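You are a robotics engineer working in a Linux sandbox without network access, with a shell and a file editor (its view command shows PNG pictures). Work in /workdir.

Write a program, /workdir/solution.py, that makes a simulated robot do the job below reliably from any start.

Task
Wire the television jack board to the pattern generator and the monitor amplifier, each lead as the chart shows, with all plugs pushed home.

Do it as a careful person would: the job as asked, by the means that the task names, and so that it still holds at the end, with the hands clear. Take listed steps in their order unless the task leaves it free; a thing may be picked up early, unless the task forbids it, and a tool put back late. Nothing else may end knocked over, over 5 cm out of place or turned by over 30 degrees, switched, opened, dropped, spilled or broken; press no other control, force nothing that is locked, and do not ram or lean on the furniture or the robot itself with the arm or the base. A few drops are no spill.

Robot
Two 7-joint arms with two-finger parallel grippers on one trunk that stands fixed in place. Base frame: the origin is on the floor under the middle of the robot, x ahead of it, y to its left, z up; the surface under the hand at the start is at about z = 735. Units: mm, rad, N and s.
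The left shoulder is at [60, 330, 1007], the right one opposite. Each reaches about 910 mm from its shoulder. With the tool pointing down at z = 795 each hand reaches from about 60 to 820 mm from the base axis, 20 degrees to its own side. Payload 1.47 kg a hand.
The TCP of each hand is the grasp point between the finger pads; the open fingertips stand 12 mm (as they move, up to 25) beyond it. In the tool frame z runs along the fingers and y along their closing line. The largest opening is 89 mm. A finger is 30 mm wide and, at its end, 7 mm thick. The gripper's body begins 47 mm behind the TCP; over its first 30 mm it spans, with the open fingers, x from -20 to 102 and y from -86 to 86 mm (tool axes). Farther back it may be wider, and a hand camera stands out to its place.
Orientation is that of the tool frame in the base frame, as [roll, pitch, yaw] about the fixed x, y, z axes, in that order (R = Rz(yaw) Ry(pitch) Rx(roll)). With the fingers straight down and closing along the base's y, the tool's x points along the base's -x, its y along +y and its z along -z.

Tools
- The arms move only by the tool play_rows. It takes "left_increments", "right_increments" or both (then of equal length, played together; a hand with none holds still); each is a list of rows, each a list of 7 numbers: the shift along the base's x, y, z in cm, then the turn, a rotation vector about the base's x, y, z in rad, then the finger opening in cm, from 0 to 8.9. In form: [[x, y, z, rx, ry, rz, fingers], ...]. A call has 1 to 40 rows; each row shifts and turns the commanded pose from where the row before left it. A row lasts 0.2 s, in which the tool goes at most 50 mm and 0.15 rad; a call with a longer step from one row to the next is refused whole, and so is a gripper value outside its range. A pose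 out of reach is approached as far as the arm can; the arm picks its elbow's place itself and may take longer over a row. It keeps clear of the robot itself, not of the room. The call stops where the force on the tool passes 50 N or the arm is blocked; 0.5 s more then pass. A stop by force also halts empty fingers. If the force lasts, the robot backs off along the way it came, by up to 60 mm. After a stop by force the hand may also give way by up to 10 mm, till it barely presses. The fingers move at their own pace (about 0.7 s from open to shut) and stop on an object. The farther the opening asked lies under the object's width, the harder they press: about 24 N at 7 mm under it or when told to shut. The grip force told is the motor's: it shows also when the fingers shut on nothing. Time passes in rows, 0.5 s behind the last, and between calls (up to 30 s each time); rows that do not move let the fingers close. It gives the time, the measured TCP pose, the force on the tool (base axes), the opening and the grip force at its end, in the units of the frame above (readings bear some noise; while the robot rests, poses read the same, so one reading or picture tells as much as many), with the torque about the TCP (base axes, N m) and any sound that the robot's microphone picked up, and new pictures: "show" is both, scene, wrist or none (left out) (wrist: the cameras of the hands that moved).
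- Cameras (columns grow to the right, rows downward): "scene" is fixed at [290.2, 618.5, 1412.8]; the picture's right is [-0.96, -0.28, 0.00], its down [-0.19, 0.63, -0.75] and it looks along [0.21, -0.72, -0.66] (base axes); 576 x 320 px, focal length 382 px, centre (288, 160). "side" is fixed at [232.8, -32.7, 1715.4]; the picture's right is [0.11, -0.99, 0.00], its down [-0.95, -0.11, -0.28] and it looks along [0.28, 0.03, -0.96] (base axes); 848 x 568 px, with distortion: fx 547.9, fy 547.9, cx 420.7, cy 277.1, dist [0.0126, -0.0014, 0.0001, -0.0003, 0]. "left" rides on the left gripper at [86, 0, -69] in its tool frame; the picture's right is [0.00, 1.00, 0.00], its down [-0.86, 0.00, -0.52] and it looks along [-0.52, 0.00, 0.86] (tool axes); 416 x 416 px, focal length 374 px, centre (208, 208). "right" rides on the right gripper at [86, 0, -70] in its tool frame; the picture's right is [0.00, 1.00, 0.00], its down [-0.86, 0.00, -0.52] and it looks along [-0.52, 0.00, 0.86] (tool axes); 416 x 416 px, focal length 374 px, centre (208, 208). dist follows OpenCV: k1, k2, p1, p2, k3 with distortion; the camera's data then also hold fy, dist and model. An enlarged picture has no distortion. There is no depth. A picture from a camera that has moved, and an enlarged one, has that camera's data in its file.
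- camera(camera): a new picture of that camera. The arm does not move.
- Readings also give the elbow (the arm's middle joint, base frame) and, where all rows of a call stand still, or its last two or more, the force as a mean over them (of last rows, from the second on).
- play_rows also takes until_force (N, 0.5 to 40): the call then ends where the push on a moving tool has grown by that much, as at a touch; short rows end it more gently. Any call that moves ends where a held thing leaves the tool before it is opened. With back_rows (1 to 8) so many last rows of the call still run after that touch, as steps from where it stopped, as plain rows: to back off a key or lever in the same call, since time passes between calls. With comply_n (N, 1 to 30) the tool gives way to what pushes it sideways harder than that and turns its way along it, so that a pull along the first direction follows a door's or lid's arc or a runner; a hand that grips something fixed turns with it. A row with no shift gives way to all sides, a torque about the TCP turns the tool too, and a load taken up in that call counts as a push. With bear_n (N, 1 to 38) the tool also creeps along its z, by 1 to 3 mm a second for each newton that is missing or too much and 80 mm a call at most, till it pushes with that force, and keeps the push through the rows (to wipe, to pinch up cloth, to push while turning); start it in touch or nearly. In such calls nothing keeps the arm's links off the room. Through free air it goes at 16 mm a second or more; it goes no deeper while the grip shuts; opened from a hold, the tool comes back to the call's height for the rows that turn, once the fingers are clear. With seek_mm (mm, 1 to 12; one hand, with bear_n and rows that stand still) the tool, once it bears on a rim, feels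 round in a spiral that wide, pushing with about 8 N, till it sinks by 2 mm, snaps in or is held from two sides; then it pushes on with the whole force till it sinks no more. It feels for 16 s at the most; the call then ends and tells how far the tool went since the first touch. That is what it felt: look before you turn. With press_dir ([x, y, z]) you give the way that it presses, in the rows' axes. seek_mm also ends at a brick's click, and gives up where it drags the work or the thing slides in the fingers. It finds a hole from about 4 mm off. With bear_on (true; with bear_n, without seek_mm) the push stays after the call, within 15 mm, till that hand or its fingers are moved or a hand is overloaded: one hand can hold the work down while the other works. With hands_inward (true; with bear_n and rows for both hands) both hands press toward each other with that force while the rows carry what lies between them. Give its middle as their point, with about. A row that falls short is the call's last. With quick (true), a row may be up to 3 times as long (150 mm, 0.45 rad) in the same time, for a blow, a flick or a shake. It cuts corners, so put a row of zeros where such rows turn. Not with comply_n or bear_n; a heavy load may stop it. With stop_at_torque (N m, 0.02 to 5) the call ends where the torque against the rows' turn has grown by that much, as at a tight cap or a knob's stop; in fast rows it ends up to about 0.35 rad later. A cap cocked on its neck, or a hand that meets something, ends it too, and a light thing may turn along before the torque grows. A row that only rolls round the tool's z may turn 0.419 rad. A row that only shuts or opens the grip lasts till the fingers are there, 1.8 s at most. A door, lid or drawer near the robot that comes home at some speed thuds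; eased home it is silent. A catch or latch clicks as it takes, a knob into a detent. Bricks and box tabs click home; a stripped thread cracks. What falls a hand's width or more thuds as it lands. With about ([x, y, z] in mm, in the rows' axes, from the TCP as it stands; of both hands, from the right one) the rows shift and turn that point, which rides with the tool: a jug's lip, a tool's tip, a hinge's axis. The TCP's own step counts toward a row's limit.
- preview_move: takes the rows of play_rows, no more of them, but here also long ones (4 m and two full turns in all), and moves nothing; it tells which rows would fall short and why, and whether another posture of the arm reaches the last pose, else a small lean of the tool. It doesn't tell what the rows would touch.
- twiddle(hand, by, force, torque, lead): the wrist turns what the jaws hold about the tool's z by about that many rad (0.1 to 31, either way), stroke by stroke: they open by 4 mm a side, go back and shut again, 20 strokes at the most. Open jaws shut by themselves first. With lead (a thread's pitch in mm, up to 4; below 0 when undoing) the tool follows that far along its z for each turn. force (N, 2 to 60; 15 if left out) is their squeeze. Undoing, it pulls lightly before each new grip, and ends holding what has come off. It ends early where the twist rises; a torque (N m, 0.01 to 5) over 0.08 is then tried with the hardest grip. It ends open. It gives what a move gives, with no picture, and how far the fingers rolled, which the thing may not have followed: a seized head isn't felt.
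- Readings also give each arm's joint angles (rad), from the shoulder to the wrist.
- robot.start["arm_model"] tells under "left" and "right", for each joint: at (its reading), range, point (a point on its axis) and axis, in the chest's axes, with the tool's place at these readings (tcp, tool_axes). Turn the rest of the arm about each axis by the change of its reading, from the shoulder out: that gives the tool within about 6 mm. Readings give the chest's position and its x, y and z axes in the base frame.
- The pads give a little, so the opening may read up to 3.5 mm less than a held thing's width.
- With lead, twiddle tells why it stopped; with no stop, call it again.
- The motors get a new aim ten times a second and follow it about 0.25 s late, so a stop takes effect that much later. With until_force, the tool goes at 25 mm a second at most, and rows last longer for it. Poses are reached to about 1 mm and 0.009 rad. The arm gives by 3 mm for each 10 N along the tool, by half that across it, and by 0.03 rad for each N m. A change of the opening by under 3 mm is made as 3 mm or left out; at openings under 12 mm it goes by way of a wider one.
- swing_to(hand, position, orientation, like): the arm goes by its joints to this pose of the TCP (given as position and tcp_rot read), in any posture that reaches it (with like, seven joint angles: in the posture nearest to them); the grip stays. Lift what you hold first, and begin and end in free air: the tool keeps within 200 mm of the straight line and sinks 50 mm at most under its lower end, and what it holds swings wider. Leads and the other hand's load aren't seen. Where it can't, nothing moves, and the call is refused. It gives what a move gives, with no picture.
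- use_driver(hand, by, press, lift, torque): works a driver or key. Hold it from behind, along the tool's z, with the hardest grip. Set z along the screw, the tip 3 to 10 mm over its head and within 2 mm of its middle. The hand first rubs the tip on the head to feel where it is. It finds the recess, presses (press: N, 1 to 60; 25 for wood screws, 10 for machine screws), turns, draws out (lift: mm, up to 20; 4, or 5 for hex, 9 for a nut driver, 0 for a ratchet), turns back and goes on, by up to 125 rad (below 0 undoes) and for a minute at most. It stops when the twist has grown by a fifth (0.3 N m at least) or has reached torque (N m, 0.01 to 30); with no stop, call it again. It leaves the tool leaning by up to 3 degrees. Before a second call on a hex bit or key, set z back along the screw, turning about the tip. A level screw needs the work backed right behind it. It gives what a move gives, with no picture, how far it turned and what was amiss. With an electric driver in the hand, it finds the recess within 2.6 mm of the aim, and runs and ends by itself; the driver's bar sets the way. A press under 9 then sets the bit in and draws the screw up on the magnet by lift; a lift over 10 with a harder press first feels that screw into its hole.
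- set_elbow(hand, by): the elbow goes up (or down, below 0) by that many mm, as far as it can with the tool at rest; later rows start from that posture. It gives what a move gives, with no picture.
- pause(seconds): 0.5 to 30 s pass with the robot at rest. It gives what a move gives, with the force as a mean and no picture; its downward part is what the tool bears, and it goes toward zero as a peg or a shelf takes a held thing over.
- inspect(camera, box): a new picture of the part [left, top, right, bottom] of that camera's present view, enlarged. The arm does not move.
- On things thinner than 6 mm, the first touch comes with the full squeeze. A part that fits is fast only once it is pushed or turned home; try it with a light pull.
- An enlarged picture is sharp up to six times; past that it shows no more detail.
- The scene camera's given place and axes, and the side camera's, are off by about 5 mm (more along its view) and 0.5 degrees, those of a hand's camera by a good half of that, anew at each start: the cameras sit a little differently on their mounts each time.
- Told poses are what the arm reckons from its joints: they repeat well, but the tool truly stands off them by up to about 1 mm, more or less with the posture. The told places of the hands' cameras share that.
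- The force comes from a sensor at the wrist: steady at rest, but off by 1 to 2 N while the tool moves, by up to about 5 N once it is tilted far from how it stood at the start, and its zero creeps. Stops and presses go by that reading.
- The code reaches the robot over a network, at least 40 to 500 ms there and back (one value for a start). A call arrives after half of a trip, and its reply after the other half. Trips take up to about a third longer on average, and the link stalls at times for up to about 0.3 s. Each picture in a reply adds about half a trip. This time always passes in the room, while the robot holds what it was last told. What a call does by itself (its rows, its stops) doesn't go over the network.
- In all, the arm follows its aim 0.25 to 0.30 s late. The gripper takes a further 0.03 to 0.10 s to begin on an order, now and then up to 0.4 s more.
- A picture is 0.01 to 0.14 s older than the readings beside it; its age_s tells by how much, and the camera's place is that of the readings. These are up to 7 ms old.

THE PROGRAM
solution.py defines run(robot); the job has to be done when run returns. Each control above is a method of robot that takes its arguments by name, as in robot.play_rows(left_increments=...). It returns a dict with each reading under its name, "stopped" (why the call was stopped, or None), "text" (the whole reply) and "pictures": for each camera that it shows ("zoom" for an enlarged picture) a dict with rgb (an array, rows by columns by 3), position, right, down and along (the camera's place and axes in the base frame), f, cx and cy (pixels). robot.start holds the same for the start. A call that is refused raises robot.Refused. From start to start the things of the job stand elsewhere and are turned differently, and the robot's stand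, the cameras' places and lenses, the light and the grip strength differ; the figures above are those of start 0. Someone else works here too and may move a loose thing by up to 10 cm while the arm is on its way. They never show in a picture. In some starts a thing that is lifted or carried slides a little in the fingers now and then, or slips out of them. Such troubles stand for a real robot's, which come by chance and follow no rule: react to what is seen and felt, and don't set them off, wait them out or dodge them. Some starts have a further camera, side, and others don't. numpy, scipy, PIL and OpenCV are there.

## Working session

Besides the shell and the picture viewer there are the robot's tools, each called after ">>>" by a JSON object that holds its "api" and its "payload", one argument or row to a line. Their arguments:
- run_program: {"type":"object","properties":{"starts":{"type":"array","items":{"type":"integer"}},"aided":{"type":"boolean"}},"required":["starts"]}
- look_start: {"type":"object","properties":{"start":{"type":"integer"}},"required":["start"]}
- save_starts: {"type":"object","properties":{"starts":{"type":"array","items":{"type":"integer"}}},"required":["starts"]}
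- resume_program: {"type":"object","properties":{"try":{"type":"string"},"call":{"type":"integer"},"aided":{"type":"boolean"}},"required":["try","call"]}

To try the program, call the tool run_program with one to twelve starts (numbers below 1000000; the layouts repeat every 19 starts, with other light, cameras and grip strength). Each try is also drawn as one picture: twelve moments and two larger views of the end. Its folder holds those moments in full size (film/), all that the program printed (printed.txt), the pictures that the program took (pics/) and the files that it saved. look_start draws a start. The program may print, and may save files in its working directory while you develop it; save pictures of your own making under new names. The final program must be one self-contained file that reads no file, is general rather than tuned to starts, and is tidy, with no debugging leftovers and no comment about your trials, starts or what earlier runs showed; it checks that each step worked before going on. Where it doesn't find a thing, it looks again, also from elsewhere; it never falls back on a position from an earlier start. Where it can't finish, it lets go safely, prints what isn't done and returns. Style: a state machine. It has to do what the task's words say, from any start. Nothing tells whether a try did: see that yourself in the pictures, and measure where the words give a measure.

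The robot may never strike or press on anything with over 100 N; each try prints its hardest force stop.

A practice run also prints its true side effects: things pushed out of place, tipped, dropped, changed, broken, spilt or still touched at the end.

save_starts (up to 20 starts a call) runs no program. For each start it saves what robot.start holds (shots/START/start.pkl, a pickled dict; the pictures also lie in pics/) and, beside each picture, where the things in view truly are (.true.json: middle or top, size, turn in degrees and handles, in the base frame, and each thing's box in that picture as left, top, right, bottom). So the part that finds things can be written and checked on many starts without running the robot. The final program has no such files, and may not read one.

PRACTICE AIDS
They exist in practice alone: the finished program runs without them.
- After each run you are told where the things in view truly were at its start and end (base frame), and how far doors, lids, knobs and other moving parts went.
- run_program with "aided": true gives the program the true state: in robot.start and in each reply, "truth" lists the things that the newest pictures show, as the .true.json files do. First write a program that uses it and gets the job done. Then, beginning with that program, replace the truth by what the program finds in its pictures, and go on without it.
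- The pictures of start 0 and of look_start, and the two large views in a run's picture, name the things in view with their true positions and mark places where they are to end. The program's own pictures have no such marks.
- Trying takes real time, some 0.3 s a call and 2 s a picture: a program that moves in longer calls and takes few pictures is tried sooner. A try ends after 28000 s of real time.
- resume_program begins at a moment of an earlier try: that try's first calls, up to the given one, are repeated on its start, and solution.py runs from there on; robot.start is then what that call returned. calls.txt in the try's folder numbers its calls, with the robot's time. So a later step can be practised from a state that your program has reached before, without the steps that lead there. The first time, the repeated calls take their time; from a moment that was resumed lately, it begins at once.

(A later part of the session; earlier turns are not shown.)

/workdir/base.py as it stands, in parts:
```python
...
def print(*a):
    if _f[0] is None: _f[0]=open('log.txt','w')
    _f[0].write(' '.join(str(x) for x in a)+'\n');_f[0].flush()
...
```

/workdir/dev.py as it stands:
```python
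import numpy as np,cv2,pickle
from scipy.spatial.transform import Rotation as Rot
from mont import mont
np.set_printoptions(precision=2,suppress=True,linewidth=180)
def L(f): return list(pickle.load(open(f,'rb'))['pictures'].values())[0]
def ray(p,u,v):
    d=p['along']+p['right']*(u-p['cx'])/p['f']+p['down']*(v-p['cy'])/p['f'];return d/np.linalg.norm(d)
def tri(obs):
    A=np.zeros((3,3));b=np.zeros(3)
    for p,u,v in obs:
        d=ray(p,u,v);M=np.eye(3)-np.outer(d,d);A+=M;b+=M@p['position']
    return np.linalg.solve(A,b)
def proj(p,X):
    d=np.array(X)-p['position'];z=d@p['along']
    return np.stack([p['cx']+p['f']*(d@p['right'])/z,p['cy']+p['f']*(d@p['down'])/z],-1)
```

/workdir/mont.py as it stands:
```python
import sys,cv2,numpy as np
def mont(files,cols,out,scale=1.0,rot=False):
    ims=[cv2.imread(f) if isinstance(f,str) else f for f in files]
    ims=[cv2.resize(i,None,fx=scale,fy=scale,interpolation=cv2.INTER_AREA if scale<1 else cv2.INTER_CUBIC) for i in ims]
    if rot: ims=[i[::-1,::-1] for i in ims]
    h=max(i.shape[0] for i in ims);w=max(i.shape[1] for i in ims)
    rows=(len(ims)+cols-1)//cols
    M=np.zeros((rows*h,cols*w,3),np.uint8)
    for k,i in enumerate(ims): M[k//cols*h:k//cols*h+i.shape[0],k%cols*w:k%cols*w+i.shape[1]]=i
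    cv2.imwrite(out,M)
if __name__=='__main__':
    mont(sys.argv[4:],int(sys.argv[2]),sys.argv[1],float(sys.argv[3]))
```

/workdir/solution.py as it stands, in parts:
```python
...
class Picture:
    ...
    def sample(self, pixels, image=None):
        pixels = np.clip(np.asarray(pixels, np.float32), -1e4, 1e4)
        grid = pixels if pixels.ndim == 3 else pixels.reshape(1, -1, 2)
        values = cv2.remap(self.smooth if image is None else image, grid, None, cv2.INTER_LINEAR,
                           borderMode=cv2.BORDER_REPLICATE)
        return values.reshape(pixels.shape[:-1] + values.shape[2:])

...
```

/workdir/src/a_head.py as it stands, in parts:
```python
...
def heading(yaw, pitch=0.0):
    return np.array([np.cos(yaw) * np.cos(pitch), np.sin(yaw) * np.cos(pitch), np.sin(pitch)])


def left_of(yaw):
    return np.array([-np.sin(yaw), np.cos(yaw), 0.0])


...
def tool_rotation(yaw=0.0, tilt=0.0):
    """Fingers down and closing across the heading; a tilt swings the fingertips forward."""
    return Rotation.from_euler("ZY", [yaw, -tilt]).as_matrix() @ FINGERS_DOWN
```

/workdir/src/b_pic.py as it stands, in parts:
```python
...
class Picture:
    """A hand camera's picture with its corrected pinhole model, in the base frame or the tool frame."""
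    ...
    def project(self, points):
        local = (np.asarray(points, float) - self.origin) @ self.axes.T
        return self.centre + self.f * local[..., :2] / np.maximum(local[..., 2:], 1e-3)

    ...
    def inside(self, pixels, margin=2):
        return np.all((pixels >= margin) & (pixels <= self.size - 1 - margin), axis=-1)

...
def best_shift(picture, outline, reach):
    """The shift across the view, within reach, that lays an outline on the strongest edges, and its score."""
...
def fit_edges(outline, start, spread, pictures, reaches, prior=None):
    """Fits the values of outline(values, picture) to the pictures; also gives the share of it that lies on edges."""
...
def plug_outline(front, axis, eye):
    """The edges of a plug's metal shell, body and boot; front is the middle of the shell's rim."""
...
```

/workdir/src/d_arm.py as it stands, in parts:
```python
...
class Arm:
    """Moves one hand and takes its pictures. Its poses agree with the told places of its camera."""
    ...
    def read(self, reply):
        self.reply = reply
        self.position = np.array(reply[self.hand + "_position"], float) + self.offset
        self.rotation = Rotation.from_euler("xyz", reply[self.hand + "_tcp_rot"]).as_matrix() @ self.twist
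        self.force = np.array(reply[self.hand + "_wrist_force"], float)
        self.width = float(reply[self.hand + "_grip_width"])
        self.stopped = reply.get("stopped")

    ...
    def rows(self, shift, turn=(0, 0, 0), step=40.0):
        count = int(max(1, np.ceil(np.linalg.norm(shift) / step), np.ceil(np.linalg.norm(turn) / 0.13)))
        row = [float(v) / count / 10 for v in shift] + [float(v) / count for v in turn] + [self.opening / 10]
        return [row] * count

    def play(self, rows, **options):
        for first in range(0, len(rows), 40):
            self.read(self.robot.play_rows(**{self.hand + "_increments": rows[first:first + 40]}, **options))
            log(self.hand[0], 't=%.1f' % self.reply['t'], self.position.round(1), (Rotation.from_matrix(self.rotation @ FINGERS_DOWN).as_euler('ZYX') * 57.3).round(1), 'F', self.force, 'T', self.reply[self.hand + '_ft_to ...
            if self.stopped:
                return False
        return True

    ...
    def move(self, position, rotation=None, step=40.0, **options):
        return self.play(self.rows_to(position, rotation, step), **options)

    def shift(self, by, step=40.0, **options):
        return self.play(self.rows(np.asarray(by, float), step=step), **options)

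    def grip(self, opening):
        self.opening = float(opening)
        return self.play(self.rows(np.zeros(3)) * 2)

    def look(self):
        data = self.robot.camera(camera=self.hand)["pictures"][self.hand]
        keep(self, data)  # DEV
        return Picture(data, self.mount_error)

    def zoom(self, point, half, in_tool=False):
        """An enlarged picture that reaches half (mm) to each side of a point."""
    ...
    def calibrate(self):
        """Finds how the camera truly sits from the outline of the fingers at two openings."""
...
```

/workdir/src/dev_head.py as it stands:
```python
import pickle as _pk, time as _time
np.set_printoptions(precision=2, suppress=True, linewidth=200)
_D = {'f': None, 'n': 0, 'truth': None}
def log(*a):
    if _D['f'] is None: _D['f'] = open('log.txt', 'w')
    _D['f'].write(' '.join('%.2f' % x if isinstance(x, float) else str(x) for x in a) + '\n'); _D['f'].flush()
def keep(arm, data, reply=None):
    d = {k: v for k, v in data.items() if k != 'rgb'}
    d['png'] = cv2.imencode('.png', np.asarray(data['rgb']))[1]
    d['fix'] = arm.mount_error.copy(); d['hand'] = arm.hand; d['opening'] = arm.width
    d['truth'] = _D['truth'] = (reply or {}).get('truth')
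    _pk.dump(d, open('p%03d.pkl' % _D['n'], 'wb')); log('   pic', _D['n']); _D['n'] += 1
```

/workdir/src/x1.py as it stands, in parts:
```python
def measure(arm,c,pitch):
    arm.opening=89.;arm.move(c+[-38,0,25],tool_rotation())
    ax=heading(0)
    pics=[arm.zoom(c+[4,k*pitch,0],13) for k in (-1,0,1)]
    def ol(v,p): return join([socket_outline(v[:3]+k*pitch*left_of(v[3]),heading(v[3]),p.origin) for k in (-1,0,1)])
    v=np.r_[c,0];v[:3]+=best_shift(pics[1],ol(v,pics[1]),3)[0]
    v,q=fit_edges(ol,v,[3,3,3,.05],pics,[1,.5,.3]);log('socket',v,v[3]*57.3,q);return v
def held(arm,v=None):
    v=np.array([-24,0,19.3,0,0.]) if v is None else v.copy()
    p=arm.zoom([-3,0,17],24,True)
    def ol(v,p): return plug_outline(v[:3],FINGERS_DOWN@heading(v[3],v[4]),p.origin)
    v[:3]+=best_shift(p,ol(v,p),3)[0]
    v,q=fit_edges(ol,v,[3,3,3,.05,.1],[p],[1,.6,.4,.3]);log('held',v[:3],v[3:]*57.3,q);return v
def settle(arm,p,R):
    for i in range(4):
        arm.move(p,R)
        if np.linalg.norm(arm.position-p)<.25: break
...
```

```bash
cd /workdir; cat > t_log.py <<'E'
import re,sys
last=None
for l in open(sys.argv[1]):
    if l.startswith('OFFSET') or l.startswith('held'): print('\n'+l.strip(),end=' ')
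    elif l.strip().startswith('depth'):
        d=[float(x) for x in re.search(r'\[(.*)\]',l)[1].split()];F=[float(x) for x in re.search(r'F \[(.*?)\]',last)[1].split()]
        print('(%.1f %.1f %.1f|%.0f %.0f %.0f)%s'%(*d,*F,' '+last[last.find('{'):].strip() if '{' in last else ''),end=' ')
    last=l
E
python3 t_log.py runs/005_start0/log.txt | tail -n +7 | cut -c1-560; grep -i -A1 -B1 "^heard" runs/005_start0/log.txt
cat >> dev.py <<'E'
def P(run,n,in_tool=False):
    import solution as S
    d=pickle.load(open('runs/%s/p%03d.pkl'%(run,n),'rb'));d['rgb']=cv2.imdecode(d['png'],1)
    p=S.Picture(d,d['fix'],in_tool);p.d=d;return p
def im(p,g=.6): return np.ascontiguousarray((255*(p.rgb[...,::-1]/255)**g).astype(np.uint8))
def dots(i,p,o,c=(255,0,255)):
    for u,s in zip(p.project(o[0]),o[2]):
        if s and p.inside(u): cv2.circle(i,tuple(int(round(a)) for a in u),1,c,-1)
    return i
E
python3 -c "
from dev import *
import glob
z=[f for f in sorted(glob.glob('runs/005_start0/pics/*zoom.png')) if cv2.imread(f).shape[1]==576]
mont([im(P('005_start0',n)) for n in (9,10,11,12,13)]+[cv2.imread(z[0])[::-1,::-1][:,80:496]],6,'v/a.png',.75,True)"
```

```text
OFFSET [0, 1, 0] 
held [-28.22   0.02  22.49] [-0.3   6.04] 0.69 (-7.1 0.4 -0.3|-0 0 -0) (-6.1 0.6 -0.4|0 -0 -0) (-3.8 0.2 -0.4|-0 -0 -0) (-2.9 0.6 -0.4|0 -0 -0) (-0.5 -0.4 0.1|0 -1 0) (-0.5 -0.3 0.1|-1 -2 0) (1.3 -0.4 -0.3|-0 -2 0) (3.1 -0.2 0.1|-1 -2 0) (5.0 -0.4 -0.1|-0 -2 0) (5.8 -0.6 -0.1|-3 -3 1) (6.7 -1.0 -0.2|-4 -3 1) (6.9 -0.9 -0.2|-6 -3 2) (7.2 -0.8 -0.0|-8 -2 3) (7.4 -0.8 -0.0|-11 -2 4) (7.6 -0.9 0.1|-15 -1 7) (8.5 -1.0 0.3|-17 -1 8) {'heard': 'snap'} (8.5 -1.0 0.3|-19 -1 10) (8.7 -1.0 0.3|-23 -2 12) 
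held [-28.81   0.08  22.94] [-0.21  6.52] 0.72 
OFFSET [0, 0, 1] 
held [-23.08  -0.09  18.91] [-0.29  2.01] 0.71 (-6.3 -0.4 -0.5|0 -0 -0) (-5.3 -0.2 -0.3|0 0 -0) (-3.5 -0.9 -0.3|0 0 -0) (-1.6 -0.2 -0.2|-0 -0 -0) (-0.7 -0.0 -0.3|0 -0 -0) (1.5 -0.4 -0.6|-0 0 0) (2.5 -0.0 -1.0|-0 0 -0) (4.0 -0.5 -0.4|0 -0 0) (5.5 -0.0 -0.4|0 -0 -0) (6.5 -0.2 -0.9|0 1 -1) (7.4 -0.5 -0.8|-4 1 0) (7.6 -0.5 -0.9|-6 1 1) (7.8 -0.5 -0.8|-8 1 2) (7.9 -0.5 -0.8|-12 2 4) (7.9 -0.4 -0.8|-16 2 7) (8.0 -0.4 -0.7|-18 1 6) (9.2 -0.3 -0.7|-19 3 8) {'heard': 'snap'} (9.4 -0.3 -0.8|-24 3 11) 
held [-28.53   0.1   22.83] [-0.16  5.88] 0.74 
OFFSET [0, 0, -1] 
held [-23.04  -0.05  19.15] [-0.2   1.16] 0.69 (-6.6 0.2 0.1|0 0 -0) (-5.0 0.2 -0.1|-0 0 -1) (-2.5 -0.1 0.1|-0 -0 -0) (-1.9 0.1 -0.0|-0 -0 -0) (-1.7 -0.2 0.1|-2 1 2) (-0.9 0.2 0.6|-7 1 4) (-0.5 0.2 0.9|-8 1 5) (5.1 0.1 0.4|-1 -0 2) (5.6 -0.0 0.3|-0 -0 -0) (6.6 0.2 1.0|-3 -0 3) (6.6 0.1 1.1|-7 1 5) (6.7 0.1 1.2|-9 1 6) (6.8 0.1 1.2|-12 1 8) (8.2 -0.0 1.0|-12 1 7) (8.3 -0.1 1.1|-15 2 9) (8.4 -0.1 1.1|-18 2 10) (9.8 -0.0 0.8|-19 1 11) {'heard': 'snap'} (10.0 -0.0 0.8|-22 2 12) 
held [-28.24   0.13  22.4 ] [-0.08  6.52] 0.77 
OFFSET [0, -2, 0] 
held [-27.02   0.    21.52] [-0.3   5.08] 0.70 (-7.4 0.7 0.2|0 0 -0) (-4.7 -0.1 0.2|0 -0 -0) (-3.7 0.3 0.4|0 -0 -0) (-2.5 -0.1 0.1|-0 0 -0) (-0.7 1.0 -0.0|-0 1 -1) (-0.3 1.0 -0.4|-2 2 -1) (2.0 1.5 -0.2|-0 2 -1) (4.2 1.3 -0.3|-1 2 -2) (5.6 1.0 -0.5|-0 2 -1) (6.7 0.9 -0.4|0 3 -1) (6.9 1.0 -0.4|-2 3 -1) (8.3 1.6 -0.5|-3 3 -2) (8.4 1.6 -0.5|-5 4 0) (8.8 1.6 -0.5|-9 3 2) (8.9 1.4 -0.4|-12 4 4) (9.0 1.4 -0.4|-14 4 4) (9.2 1.4 -0.4|-19 4 7) (10.1 1.5 -0.1|-20 5 10) {'heard': 'snap'} 
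held [-27.77   0.11  22.09] [-0.17  5.5 ] 0.71 
OFFSET [0, 0, 2] 
held [-22.73  -0.02  18.6 ] [-0.11  1.46] 0.69 (-7.3 0.2 0.1|-0 -0 -0) (-4.8 -0.1 -0.1|-0 0 -0) (-3.7 0.1 0.1|-0 0 -0) (-2.9 0.7 -0.0|-0 -0 -0) (-1.3 -0.3 -0.9|-2 -0 -1) (-0.6 -0.1 -1.2|-3 -1 -2) (1.8 -0.1 -1.8|-1 -1 -4) (2.5 -0.0 -1.6|-2 -1 -4) (5.2 -0.1 -1.4|-3 0 -5) (6.1 -0.1 -1.6|-3 -1 -5) (6.9 -0.0 -1.6|-4 -1 -5) (7.5 -0.1 -2.0|-7 0 -4) (8.8 -0.2 -1.8|-5 -1 -4) (9.0 -0.2 -1.7|-10 0 -2) (9.1 -0.2 -1.6|-12 0 -2) (10.3 -0.2 -2.0|-16 1 1) {'heard': 'snap'} (10.4 -0.3 -2.0|-18 1 2) (10.5 -0.3 -2.0|-19 1 2) 
held [-22.01  -0.05  18.29] [-0.18  0.69] 0.77 
OFFSET [0, 0, -2] 
held [-20.24  -0.09  18.09] [-0.29 -2.99] 0.68 (-6.7 0.5 -1.1|-0 0 -0) (-4.6 0.8 -0.9|0 0 0) (-3.5 0.1 -0.9|-0 0 -0) (-1.5 1.1 -1.1|0 1 -1) (-0.7 1.4 -1.3|-0 0 -0) (0.3 0.7 -1.6|-1 2 -2) (1.9 0.7 -1.7|-2 1 -3) (2.0 0.7 -1.6|-6 2 -0) (2.0 0.7 -1.6|-8 2 0) (2.1 0.7 -1.5|-12 1 2) (2.2 0.6 -1.5|-15 2 3) (2.3 0.6 -1.5|-20 2 5) (2.6 0.2 -2.1|-20 1 4) (3.7 0.3 -3.0|-21 2 3) (4.8 0.1 -4.7|-21 1 2) (5.6 -0.1 -5.4|-20 1 1) (6.3 -0.2 -5.6|-22 1 0) (6.7 -0.3 -5.9|-22 2 -1) 
held [-23.3    0.6   19.67] [ 0.01 -0.28] 0.64 
OFFSET [0, 3, 0] 
held [-19.5   -0.05  19.09] [-0.43 -0.37] 0.68 (-7.2 -0.0 0.3|0 0 -0) (-5.1 -0.3 0.1|0 -0 -0) (-4.5 0.1 -0.2|-0 0 0) (-2.2 -0.5 -0.1|0 0 -0) (-1.2 -0.2 -0.3|0 0 -0) (0.3 -0.6 -0.8|-1 -0 0) (0.4 -0.4 -0.4|-4 -0 1) (0.5 -0.6 -1.1|-7 0 2) (0.5 -0.6 -1.1|-9 0 2) (0.8 -0.7 -1.4|-13 0 3) (0.9 -0.8 -1.4|-16 1 4) (1.0 -0.8 -1.5|-20 1 5) (5.9 -0.3 -3.3|-10 1 -2) (5.9 -0.3 -3.3|-12 1 1) (6.0 -0.3 -3.2|-16 1 3) (6.1 -0.4 -3.4|-18 2 3) (6.3 -0.5 -3.6|-21 2 5) (6.8 -0.3 -3.8|-24 2 4) 
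held [-19.36   0.06  18.56] [0.02 1.91] 0.69 
```

View /workdir/v/a.png

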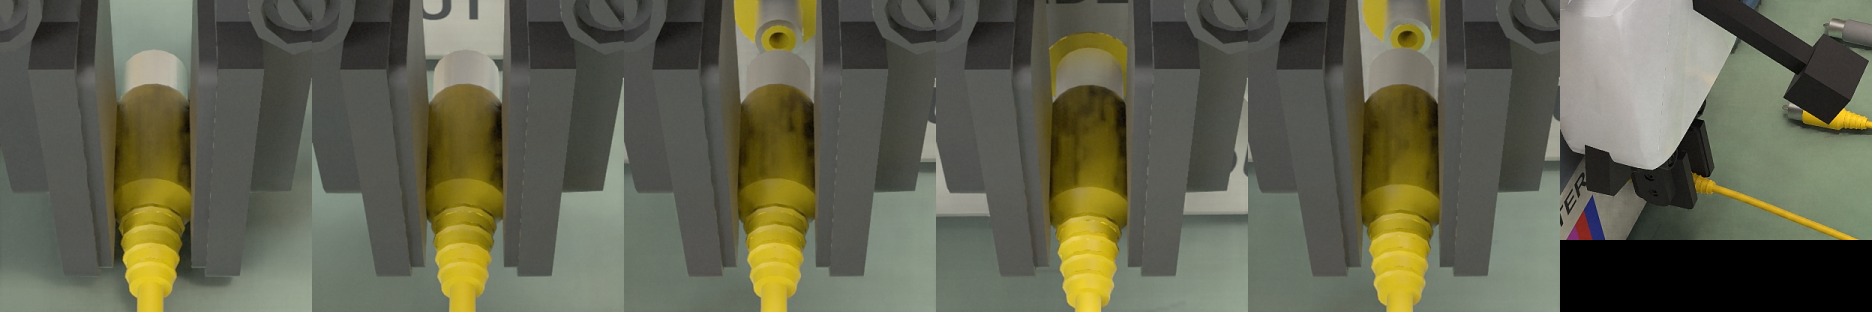

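```bash
cd /workdir; python3 - <<'E'
s=open('src/x1.py').read()
s=s[:s.index('def run')]+'''
def pick(A,x,y,g):
    A.opening=40.;A.move([x+5,y,800],tool_rotation())
    p=A.zoom(np.array([x,y,752.]),35)
    def ol(v,p): return plug_outline(v[:3],heading(v[3],v[4]),p.origin)
    v=np.array([x+20,y,752,0,0]);v[:3]+=best_shift(p,ol(v,p),7)[0]
    v[:3]=p.origin+(v[:3]-p.origin)*(751.5-p.origin[2])/(v[2]-p.origin[2])
    v,q=fit_edges(ol,v,[3,3,.3,.05,.02],[p],[1,.6,.4,.3]);log('plug',v[:3],v[3:]*57.3,q)
    A.opening=22.;A.move(v[:3]+[-24,0,32]);A.shift([0,0,-20],step=2,until_force=4);A.shift([0,0,1.5]);A.grip(g)
    h0=A.rotation.T@(v[:3]-A.position);A.shift([0,0,35],step=10);held(A);return h0
def view(robot):
    robot.inspect(camera='side',box=[200,120,680,440]);robot.inspect(camera='scene',box=[80,90,420,320])
def run(robot):
    A=Arm(robot,'left')
    A.move([400,165,860],tool_rotation());A.calibrate()
    s=measure(A,np.array([584,173,786.]),32)
    s2=measure(A,np.array([583.5,29.7,785.4]),28)
    h0=pick(A,522,164,2)
    R=tool_rotation(s[3]);ax=heading(s[3]);m=s[:3]+32*left_of(s[3])
    still=A.rows(np.zeros(3))
    for k,off in enumerate(([0,0,0],[0,0,0],[0,0,0],[0,3,0],[0,0,3.5],[0,-1,-3.5],[0,0,0])):
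        log('OFFSET',off)
        t=m-R@h0+off
        settle(A,t-7*ax,R)
        if k==1: A.play(still*15,bear_n=24,press_dir=list(ax))
        elif k==2: A.shift(25*ax,step=1.5,comply_n=2,until_force=24)
        else: A.play(still*3,bear_n=24,press_dir=list(ax),seek_mm=5)
        log('      depth',(A.position-t).round(1))
        if k==0: log(A.reply['text'][-300:])
        held(A)
        if k<6: A.shift(-25*ax,step=3)
    A.shift(A.force*.3);A.grip(17);A.shift([0,0,40])
    A.move([400,330,1000]);view(robot)
    for x,y,k in ((522,56,-1),(522,120,1),(522,12,0)):
        h0=pick(A,x,y,.5)
        R=tool_rotation(s2[3]);ax=heading(s2[3]);t=s2[:3]+k*28*left_of(s2[3])-R@h0
        A.shift([0,0,25]);A.move(t-7*ax+[0,0,25],R)
        settle(A,t-7*ax,R);A.play(A.rows(np.zeros(3))*3,bear_n=24,press_dir=list(ax),seek_mm=5);log('      depth',(A.position-t).round(1))
        A.shift(A.force*.3);A.grip(17);A.look();A.shift([0,0,40],step=5)
        A.move([400,330,1000]);view(robot)
'''
open('src/x2.py','w').write(s)
E
cat src/a_head.py src/dev_head.py src/b_pic.py src/d_arm.py src/x2.py > solution.py
```

```text
(no output)
```

>>> {"api": "run_program", "payload": {
  "starts": [0],
  "aided": true
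}}

```text
start 0: the program crashed; ended at 14 s after 18 calls; force stops 0; side effects: none; picture: runs/006_start0/film.png
truly, at the start (base frame, mm): yellow patch lead middle [398.0, 142.0, 748.0]; yellow patch plug middle [523.0, 164.0, 752.0], turned -90.0 degrees; yellow patch plug middle [523.0, 120.0, 752.0], turned -90.0 degrees; white patch lead middle [398.0, -182.0, 748.0]; white patch plug middle [522.0, -160.0, 752.0], turned -90.0 degrees; white patch plug middle [522.0, -204.0, 752.0], turned -90.0 degrees; red patch lead middle [398.0, 250.0, 748.0]; red patch plug middle [523.0, 272.0, 752.0], turned -90.0 degrees; red patch plug middle [523.0, 228.0, 752.0], turned -90.0 degrees; green patch lead middle [398.0, -74.0, 748.0]; green patch plug middle [522.0, -52.0, 752.0], turned -90.0 degrees; green patch plug middle [522.0, -96.0, 752.0], turned -90.0 degrees; grey patch lead middle [398.0, 34.0, 748.0]; grey patch plug middle [523.0, 56.0, 752.0], turned -90.0 degrees; grey patch plug middle [522.0, 12.0, 752.0], turned -90.0 degrees; blue patch lead middle [398.0, -290.0, 748.0]
truly, at the end (base frame, mm): yellow patch lead middle [398.0, 142.0, 748.0]; yellow patch plug middle [523.0, 164.0, 752.0], turned -90.0 degrees; yellow patch plug middle [523.0, 120.0, 752.0], turned -90.0 degrees; white patch lead middle [398.0, -182.0, 748.0]; white patch plug middle [522.0, -160.0, 752.0], turned -90.0 degrees; white patch plug middle [522.0, -204.0, 752.0], turned -90.0 degrees; red patch lead middle [398.0, 250.0, 748.0]; red patch plug middle [523.0, 272.0, 752.0], turned -90.0 degrees; red patch plug middle [523.0, 228.0, 752.0], turned -90.0 degrees; green patch lead middle [398.0, -74.0, 748.0]; green patch plug middle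 [522.0, -52.0, 752.0], turned -90.0 degrees; green patch plug middle [522.0, -96.0, 752.0], turned -90.0 degrees; grey patch lead middle [398.0, 34.0, 748.0]; grey patch plug middle [523.0, 56.0, 752.0], turned -90.0 degrees; grey patch plug middle [522.0, 12.0, 752.0], turned -90.0 degrees; blue patch lead middle [398.0, -290.0, 748.0]
Traceback (most recent call last):
  File "solution.py", line 357, in run
    h0=pick(A,522,164,2)
  File "solution.py", line 345, in pick
    v=np.array([x+20,y,752,0,0]);v[:3]+=best_shift(p,ol(v,p),7)[0]
                                 ^^^^^^^^^^^^^^^^^^^^^^^^^^^^^^^^^
numpy._core._exceptions._UFuncOutputCastingError: Cannot cast ufunc 'add' output from dtype('float64') to dtype('int64') with casting rule 'same_kind'
```

```bash
cd /workdir; f=runs/006_start0/log.txt; grep -v "pic " $f | tail -n +13 | sed 's/T \[[^]]*\]//; s/  */ /g' | cut -c1-330
```

```text
(no output)
```

```bash
cd /workdir; sed -i 's/y,752,0,0\]/y,752.,0,0]/' src/x2.py solution.py
```

```text
(no output)
```

>>> {"api": "run_program", "payload": {
  "starts": [0],
  "aided": true
}}

```text
start 0: the program ran to its end; ended at 199 s after 137 calls; force stops 0; side effects: none; picture: runs/007_start0/film.png
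truly, at the start (base frame, mm): yellow patch lead middle [398.0, 142.0, 748.0]; yellow patch plug middle [523.0, 164.0, 752.0], turned -90.0 degrees; yellow patch plug middle [523.0, 120.0, 752.0], turned -90.0 degrees; white patch lead middle [398.0, -182.0, 748.0]; white patch plug middle [522.0, -160.0, 752.0], turned -90.0 degrees; white patch plug middle [522.0, -204.0, 752.0], turned -90.0 degrees; red patch lead middle [398.0, 250.0, 748.0]; red patch plug middle [523.0, 272.0, 752.0], turned -90.0 degrees; red patch plug middle [523.0, 228.0, 752.0], turned -90.0 degrees; green patch lead middle [398.0, -74.0, 748.0]; green patch plug middle [522.0, -52.0, 752.0], turned -90.0 degrees; green patch plug middle [522.0, -96.0, 752.0], turned -90.0 degrees; grey patch lead middle [398.0, 34.0, 748.0]; grey patch plug middle [523.0, 56.0, 752.0], turned -90.0 degrees; grey patch plug middle [522.0, 12.0, 752.0], turned -90.0 degrees; blue patch lead middle [398.0, -290.0, 748.0]
truly, at the end (base frame, mm): yellow patch lead middle [452.0, 132.0, 757.0]; yellow patch plug middle [569.0, 210.0, 752.0], turned -86.0 degrees; yellow patch plug middle [572.0, 58.0, 788.0], turned -90.0 degrees; white patch lead middle [398.0, -182.0, 748.0]; white patch plug middle [522.0, -160.0, 752.0], turned -90.0 degrees; white patch plug middle [522.0, -204.0, 752.0], turned -90.0 degrees; red patch lead middle [398.0, 250.0, 748.0]; red patch plug middle [523.0, 272.0, 752.0], turned -90.0 degrees; red patch plug middle [523.0, 228.0, 752.0], turned -90.0 degrees; green patch lead middle [398.0, -74.0, 748.0]; green patch plug middle [523.0, -52.0, 752.0], turned -90.0 degrees; green patch plug middle [523.0, -96.0, 752.0], turned -90.0 degrees; grey patch lead middle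 [435.0, 38.0, 750.0]; grey patch plug middle [567.0, -11.0, 752.0], turned -107.0 degrees; grey patch plug middle [523.0, 15.0, 752.0], turned -87.0 degrees; blue patch lead middle [398.0, -290.0, 748.0]
```

```bash
cd /workdir; f=runs/007_start0/log.txt; grep -v "pic " $f | tail -n +13 | sed 's/T \[[^]]*\]//; s/  */ /g' | cut -c1-300 | head -64
```

```text
l t=17.7 [516.5 163.6 770.2] [ 0.1 0.2 -0.2] F [0. 0.2 0.1] w 22.00 0.10 
l t=19.0 [516.5 163.7 770.1] [ 0.1 0.3 -0.2] F [-0.1 0. 0.1] w 13.30 21.80 
l t=20.5 [516.4 163.7 806.1] [ 0.1 0.2 -0.2] F [-0.1 0. -0.1] w 13.30 22.00 
held [-22.43 -0.11 18.17] [-0.25 -0.02] 0.71
OFFSE
l t=21.9 [552.8 203.7 804.3] [-0.7 -0. 0. ] F [-0.4 -0.4 -0.5] w 13.30 22.20 
l t=22.8 [553.7 205.9 804.3] [-0.1 -0.1 0. ] F [-0.2 -0.2 -0.2] w 13.30 22.80 
l t=23.7 [552.8 204.5 804.3] [-0.7 -0.1 0. ] F [ 0.1 0.1 -0.1] w 13.30 22.00 
l t=24.6 [552.5 205. 804.2] [-0.1 0.4 -0.1] F [ 0. -0.3 -0.1] w 13.30 21.60 
l t=29.9 [573.1 204.3 806.4] [-0. 10. -0.1] F [-1.3 0.4 1. ] w 13.30 22.60 stopped in row 3 (left hand): it sank and bears again, or is held from two sides; the comm {'the left tool went since the first touch': [17.0, -0.3, 1.2], 'heard': 'snap'}
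 depth [13.2 -0.4 2.1]
3]
the left tool went since the first touch: [17.0, -0.3, 1.2]
chest position: [-0.1, -0.0, 1006.9]
chest axes: [[1.0, 0.0, 0.0], [0.0, 1.0, 0.0], [0.0, 0.0, 1.0]]
heard: snap
stopped in row 3 (left hand): it sank and bears again, or is held from two sides; the commanded pose is now the measured one
held [-24.57 0.35 21.15] [-0.04 3.48] 0.53
l t=32.6 [548.6 203.8 806.4] [-0. 10. -0.1] F [0.6 0.2 0.2] w 13.30 22.70 {'heard': 'pop'}
OFFSE
l t=33.7 [552.7 206. 804.7] [-0.6 -0. -0.1] F [-0.2 -0.3 0.5] w 13.30 23.00 
l t=34.6 [552.4 204.6 803.1] [-0.6 0.1 -0.1] F [-0.2 0.2 0. ] w 13.30 22.30 
l t=35.5 [553.5 204.9 804.4] [-0. 0.1 -0. ] F [-0.2 0.1 -0.2] w 13.30 22.20 
l t=36.4 [552. 204.7 804.5] [-0.5 -0.4 0.1] F [-0.2 0. 0. ] w 13.30 22.10 
l t=40.1 [570.5 204.4 802.9] [-0.5 1.6 0.3] F [-22.4 2.6 6.8] w 13.30 22.50 
 depth [10.6 -0.3 -1.4]
held [-22.42 0.36 19.43] [-0.46 -0.43] 0.60
l t=42.9 [556.1 203.5 804.9] [-0.5 -0.1 0.4] F [0. 0. 0.1] w 13.30 21.70 
OFFSE
l t=43.8 [552.8 205. 803.8] [-0.5 -0.2 -0.2] F [-0.1 0.1 0. ] w 13.30 22.30 
l t=44.7 [552.9 205.2 804.2] [-0.6 0.4 0.3] F [ 0. -0.1 -0.1] w 13.30 22.00 
l t=45.6 [552.9 205.1 804.3] [-0.1 -0.3 -0.4] F [ 0.2 -0.1 -0.2] w 13.30 21.80 
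l t=46.6 [553.1 205. 804.3] [-0.6 0.2 0. ] F [0.1 0.2 0.1] w 13.30 22.10 
l t=50.7 [571.6 204.4 803.7] [-0.6 1.3 0.3] F [-15.3 0.9 5.7] w 13.30 22.70 
 depth [11.7 -0.3 -0.6]
held [-27.54 0.16 23.95] [-0.22 6.04] 0.64
l t=53.5 [553. 204.3 804.7] [-0.5 0.5 0.3] F [ 0.1 -0.3 -0.4] w 13.30 21.80 
OFFSE
l t=54.5 [553. 207.9 804.2] [-0.6 -0.2 -0.2] F [-0.2 0. -0.1] w 13.30 22.00 
l t=68.7 [569. 213.6 802.7] [-0.3 3.5 3.7] F [-3.2 0.7 0.4] w 13.30 21.90 stopped in row 3 (left hand): it sank and bears again, or is held from two sides; the comm {'the left tool went since the first touch': [4.9, 4.1, -2.0]}
 depth [ 9.1 5.9 -1.6]
held [-25.76 -0.21 22.93] [-1.32 5.16] 0.67
l t=71.5 [544.9 214. 802.6] [-0.3 3.5 3.7] F [ 0.6 -0.2 -0.3] w 13.30 22.00 
OFFSE
l t=72.4 [552.5 204.3 808.4] [-0.4 0.1 0.4] F [-0.1 0.1 -0.4] w 13.30 21.90 
l t=73.3 [552.5 204.9 807.4] [-0.4 -0. -0.2] F [-0.2 0. 0. ] w 13.30 22.30 
l t=74.2 [553.4 205. 807.2] [-0.4 -0. -0.2] F [-0.4 0. 0. ] w 13.30 21.80 
l t=75.1 [553.3 205. 808.3] [-0.4 -0. -0.2] F [ 0. 0.2 -0.2] w 13.30 22.60 
l t=79.6 [568.9 204.3 812.4] [-0.1 10.2 0.9] F [-1.5 0.4 1. ] w 13.30 21.40 stopped in row 3 (left hand): it sank and bears again, or is held from two sides; the comm {'the left tool went since the first touch': [7.6, -0.8, 4.2]}
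 depth [ 9. -0.4 4.6]
held [-21.95 0.31 19.96] [-0.37 2.17] 0.56
l t=82.4 [543.9 204.5 811.9] [-0.2 10.2 0.9] F [ 0.3 0.1 -0.2] w 13.30 22.60 
OFFSE
l t=83.5 [552.7 203.4 801.2] [-0.3 -0.1 -0. ] F [-0.3 -0.1 -0.4] w 13.30 21.30 
l t=84.4 [553.8 203.8 800. ] [-0.3 -0. 0. ] F [ 0.2 -0.4 -0.2] w 13.30 21.80 
l t=85.3 [552.8 203.3 801.3] [-0.3 -0. 0. ] F [ 0.2 -0.2 -0.3] w 13.30 21.70 
l t=86.2 [552.4 204.4 801.2] [-0.8 -0. 0. ] F [-0.1 0. -0.3] w 13.30 22.40 
l t=93.4 [570.5 195.2 802.8] [-0.9 4.5 0.6] F [-3. -0.2 -0.1] w 13.30 22.60 stopped in row 3 (left hand): it sank and bears again, or is held from two sides; the comm {'the left tool went since the first touch': [5.2, -8.3, 4.3]}
 depth [10.6 -8.5 2. ]
held [-23.54 -0.07 21.3 ] [-1. 3.99] 0.54
l t=96.2 [546.2 194.4 802.2] [-0.9 4.5 0.6] F [ 0.2 0.1 -0.4] w 13.30 21.70 
OFFSE
l t=97.2 [552.1 204.7 803.7] [-0.4 -0.2 0.1] F [ 0. -0.3 -0.2] w 13.30 22.40 
l t=98.1 [553.8 205.3 805.1] [-0.4 -0.2 0.1] F [-0.2 -0.4 -0.3] w 13.30 22.10 
```

```bash
cd /workdir; f=runs/007_start0/log.txt; grep -v "pic " $f | tail -n +79 | grep -E "plug|held|depth|heard|touch|w 1[5-9]" | sed 's/T \[[^]]*\]//; s/  */ /g; s/stopped in.*comm//' | cut -c1-200; python3 -c "
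from dev import *
import glob
z=[f for f in sorted(glob.glob('runs/007_start0/pics/*zoom.png')) if cv2.imread(f).shape[1]!=416]
mont([cv2.resize(cv2.imread(f),(576,386)) for f in z[0::2][1:]]+z[1::2][1:],3,'v/a.png',1)
mont([im(P('007_start0',n)) for n in range(12,20)],8,'v/b.png',.55,True)"
```

```text
l t=105.2 [575.7 204.2 804.9] [-0. 5.7 -0.2] F [-1.4 0. -0.4] w 13.30 22.50  {'the left tool went since the first touch': [4.5, 0.0, 1.7]}
 depth [15.8 -0.5 0.6]
held [-21.35 0.4 20.16] [-0.27 -2.11] 0.57
l t=107.7 [575.7 204.2 804.9] [-0.1 5.7 -0.3] F [0. 0.1 0.2] w 16.40 0.00 
l t=108.6 [575.6 204.1 843.9] [-0.1 5.7 -0.3] F [-0.6 0.2 -0.5] w 16.40 0.00 
l t=110.7 [ 399.5 330.3 1000.7] [-0.1 5.4 -0.3] F [-0.1 -0.1 0.3] w 16.40 0.10 
plug [539.92 55.55 751.55] [-0.14 0.21] 0.83
held [-23.13 -0.14 18.49] [-0.62 0.12] 0.72
l t=130.2 [568. 1.3 806.7] [0.1 5.1 1.1] F [ 0.2 -0.5 -0.3] w 13.30 24.20  {'the left tool went since the first touch': [13.5, 0.0, 1.8], 'heard': 'snap'}
 depth [ 8.7 -0.5 2.4]
l t=132.5 [567.9 1.3 806.6] [0.1 4.8 1.2] F [ 0.1 0.1 -0.1] w 16.80 0.00 
l t=135.1 [567.9 0.9 846.5] [0.1 4.8 1.2] F [0.3 0.3 0.1] w 16.80 0.10 
l t=138.1 [ 399.4 329.7 1000.2] [0.1 4.8 1.1] F [0.4 0. 0.3] w 16.80 0.00 
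plug [541.6 117.88 751.6 ] [-3.48 0.31] 0.85
held [-23.14 0.1 18.49] [0.64 0.05] 0.74
l t=157.1 [566.5 57.7 806.6] [-0.6 1.9 0.4] F [ 1.7 -0.6 -0.8] w 13.30 23.60  {'the left tool went since the first touch': [10.2, -0.1, 1.0], 'heard': 'snap'}
 depth [6.9 0.1 2.3]
l t=159.4 [566.5 57.7 805.5] [-0.6 1.9 0.4] F [0. 0.3 0.1] w 16.40 0.00 
l t=161.9 [566.2 57.2 846.4] [-0.6 1.9 0.4] F [ 0.1 0.4 -0.4] w 16.40 0.00 
l t=164.6 [399.4 329.9 999.5] [-0.4 1.8 0.3] F [0. 0. 0.] w 16.40 0.10 
l t=167.8 [525.2 10.9 798.1] [0.1 1. 0.3] F [-3.8 1.4 1.5] w 39.90 0.00 {'heard': 'pop'}
plug [540.43 12.41 751.57] [4.59 0.26] 0.85
l t=175.5 [519.1 13.1 802.8] [-0.2 0.1 0.2] F [ 0.2 0.3 -0.2] w 0.00 19.40 anded pose is now the 
held [-26.1 -2.54 17. ] [-0.19 3.42] 0.25
l t=190.4 [578.1 29.6 816.8] [-0.2 4.4 1.6] F [-1.1 0.4 0.5] w 0.00 18.00  {'the left tool went since the first touch': [9.4, 0.1, 6.0]}
 depth [15.2 -0.5 6.2]
l t=192.6 [578.1 29.2 816.7] [-0.2 4.3 1.6] F [-0.1 0. 0.4] w 16.80 0.10 
l t=195.1 [578.1 29.3 856.2] [-0.2 4.3 1.6] F [0. 0.3 0.2] w 16.80 0.10 
l t=198.6 [ 401.1 330.7 1001.3] [-0.2 4.3 1.6] F [-0.2 0.5 0.1] w 16.80 0.10 
```

View /workdir/v/a.png

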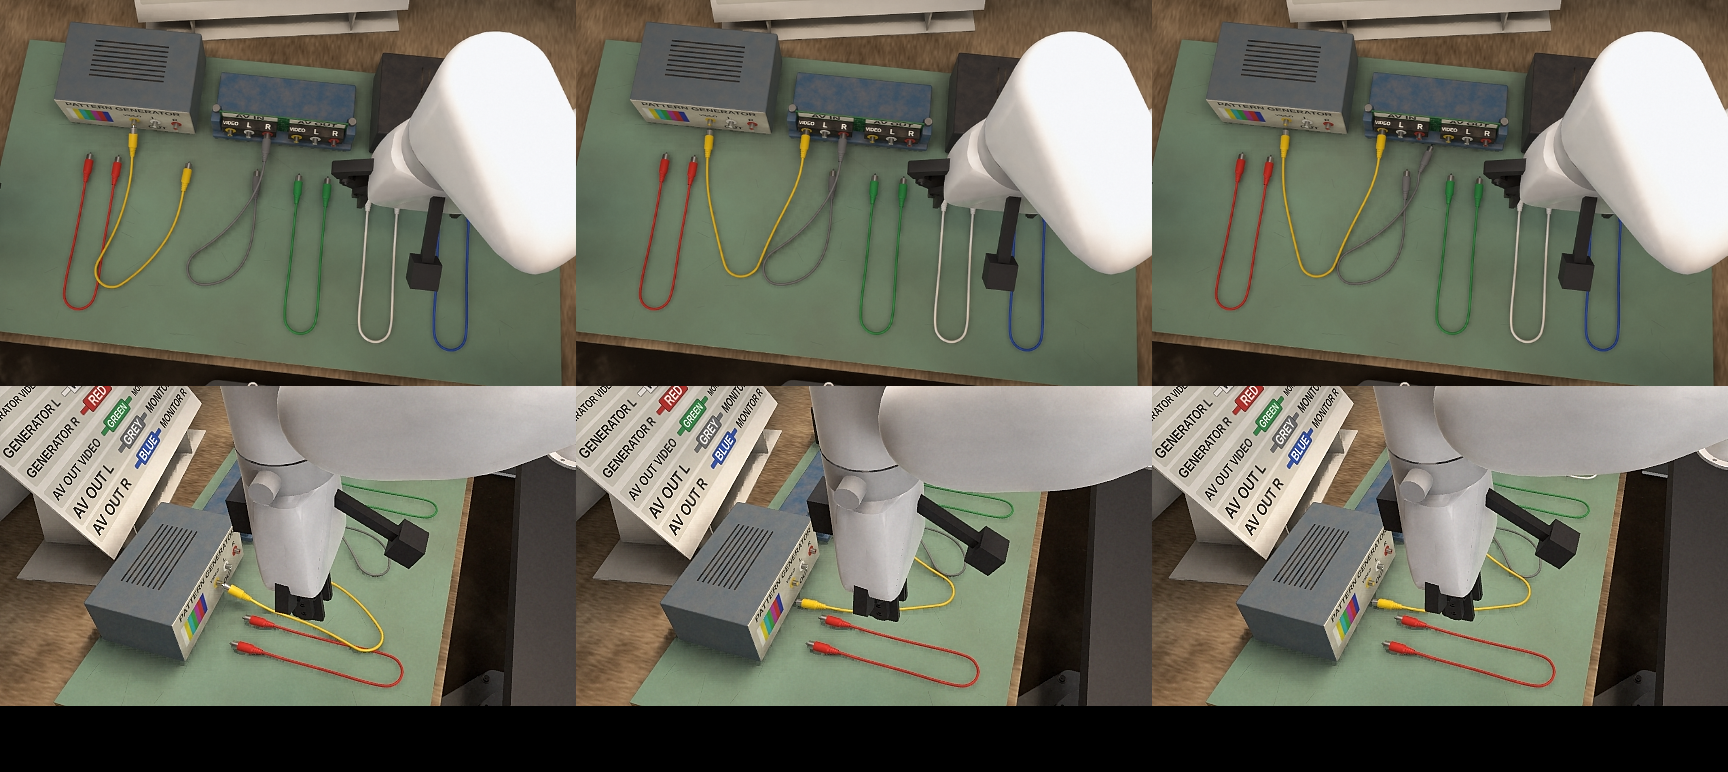

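View /workdir/v/b.png

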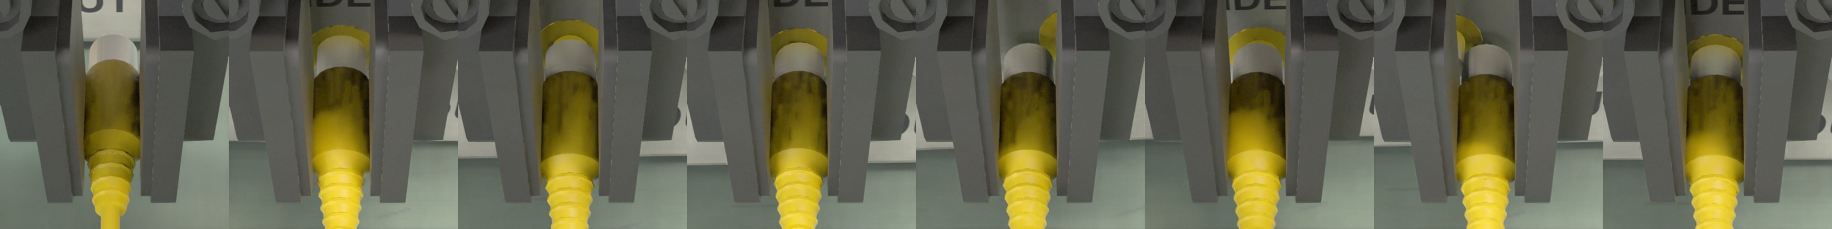

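```bash
cd /workdir; cat > t_col.py <<'E'
from dev import *
import solution as S,json
res={}
for s in range(20):
    d=pickle.load(open('shots/%d/start.pkl'%s,'rb'))
    th={}
    for c in ('side','scene','left','right'):
        for t in json.load(open('shots/%d/pics/000_%s.true.json'%(s,c)))['things']: th[t['name'],tuple(t['centre'])]=t
    pl=[(k[0].split()[0],np.array(k[1])) for k in th if 'plug' in k[0]]
    pl+=[('blue',c-[0,108,0]) for n,c in pl if n=='white']
    for h in ('left','right'):
        p=S.Picture(d['pictures'][h],np.zeros(6));lg=np.log(p.smooth+6)
        for n,c in pl:
            if not p.inside(p.project(c),25) or p.project(c)[1]>270: continue
            mat=np.median(p.sample(p.project(c+np.random.uniform(-35,35,(200,3))*[1,1,0]),lg),0)
            v=np.array([p.sample(p.project(c+[[x,y,0] for x in (-4,0,4) for y in (y0-3,y0,y0+3)]),lg).mean(0)-mat for y0 in np.arange(-7,7.1)])
            v=v[np.argmax(np.abs(v[:,0]-v[:,1])+np.abs(v[:,2]-v[:,1])+(v[:,1] if n=='white' else 0))]
            res.setdefault(n,[]).append([v[0]-v[1],v[2]-v[1],v[1]]);res.setdefault('mat',[]).append([mat[0]-mat[1],mat[2]-mat[1],mat[1]])
for n,v in res.items(): print(n,len(v),np.mean(v,0),np.std(v,0),np.min(v,0),np.max(v,0))
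E
python3 t_col.py; python3 -c "import PIL;print(PIL.__version__)
from PIL import ImageFont;print(ImageFont.load_default(30))"
```

```text
yellow 38 [ 0.32 -1.58  0.29] [0.02 0.1  0.04] [ 0.25 -1.78  0.24] [ 0.34 -1.35  0.4 ]
mat 252 [-0.11 -0.2   4.83] [0.03 0.04 0.16] [-0.19 -0.3   4.35] [-0.02 -0.1   5.13]
red 38 [ 1.37 -0.05 -0.92] [0.04 0.01 0.04] [ 1.28 -0.09 -1.  ] [ 1.45 -0.02 -0.78]
green 48 [-0.76 -0.49 -0.03] [0.03 0.02 0.03] [-0.82 -0.52 -0.09] [-0.67 -0.45  0.05]
grey 48 [ 0.14  0.14 -0.19] [0.01 0.01 0.04] [ 0.12  0.12 -0.27] [ 0.15  0.16 -0.05]
white 40 [0.18 0.12 0.46] [0.02 0.01 0.03] [0.13 0.1  0.41] [0.2  0.15 0.57]
blue 40 [-0.34  0.86 -0.48] [0.02 0.01 0.03] [-0.39  0.82 -0.54] [-0.3   0.89 -0.39]
12.3.0
<PIL.ImageFont.FreeTypeFont object at 0x7f8398d6dd30>
```

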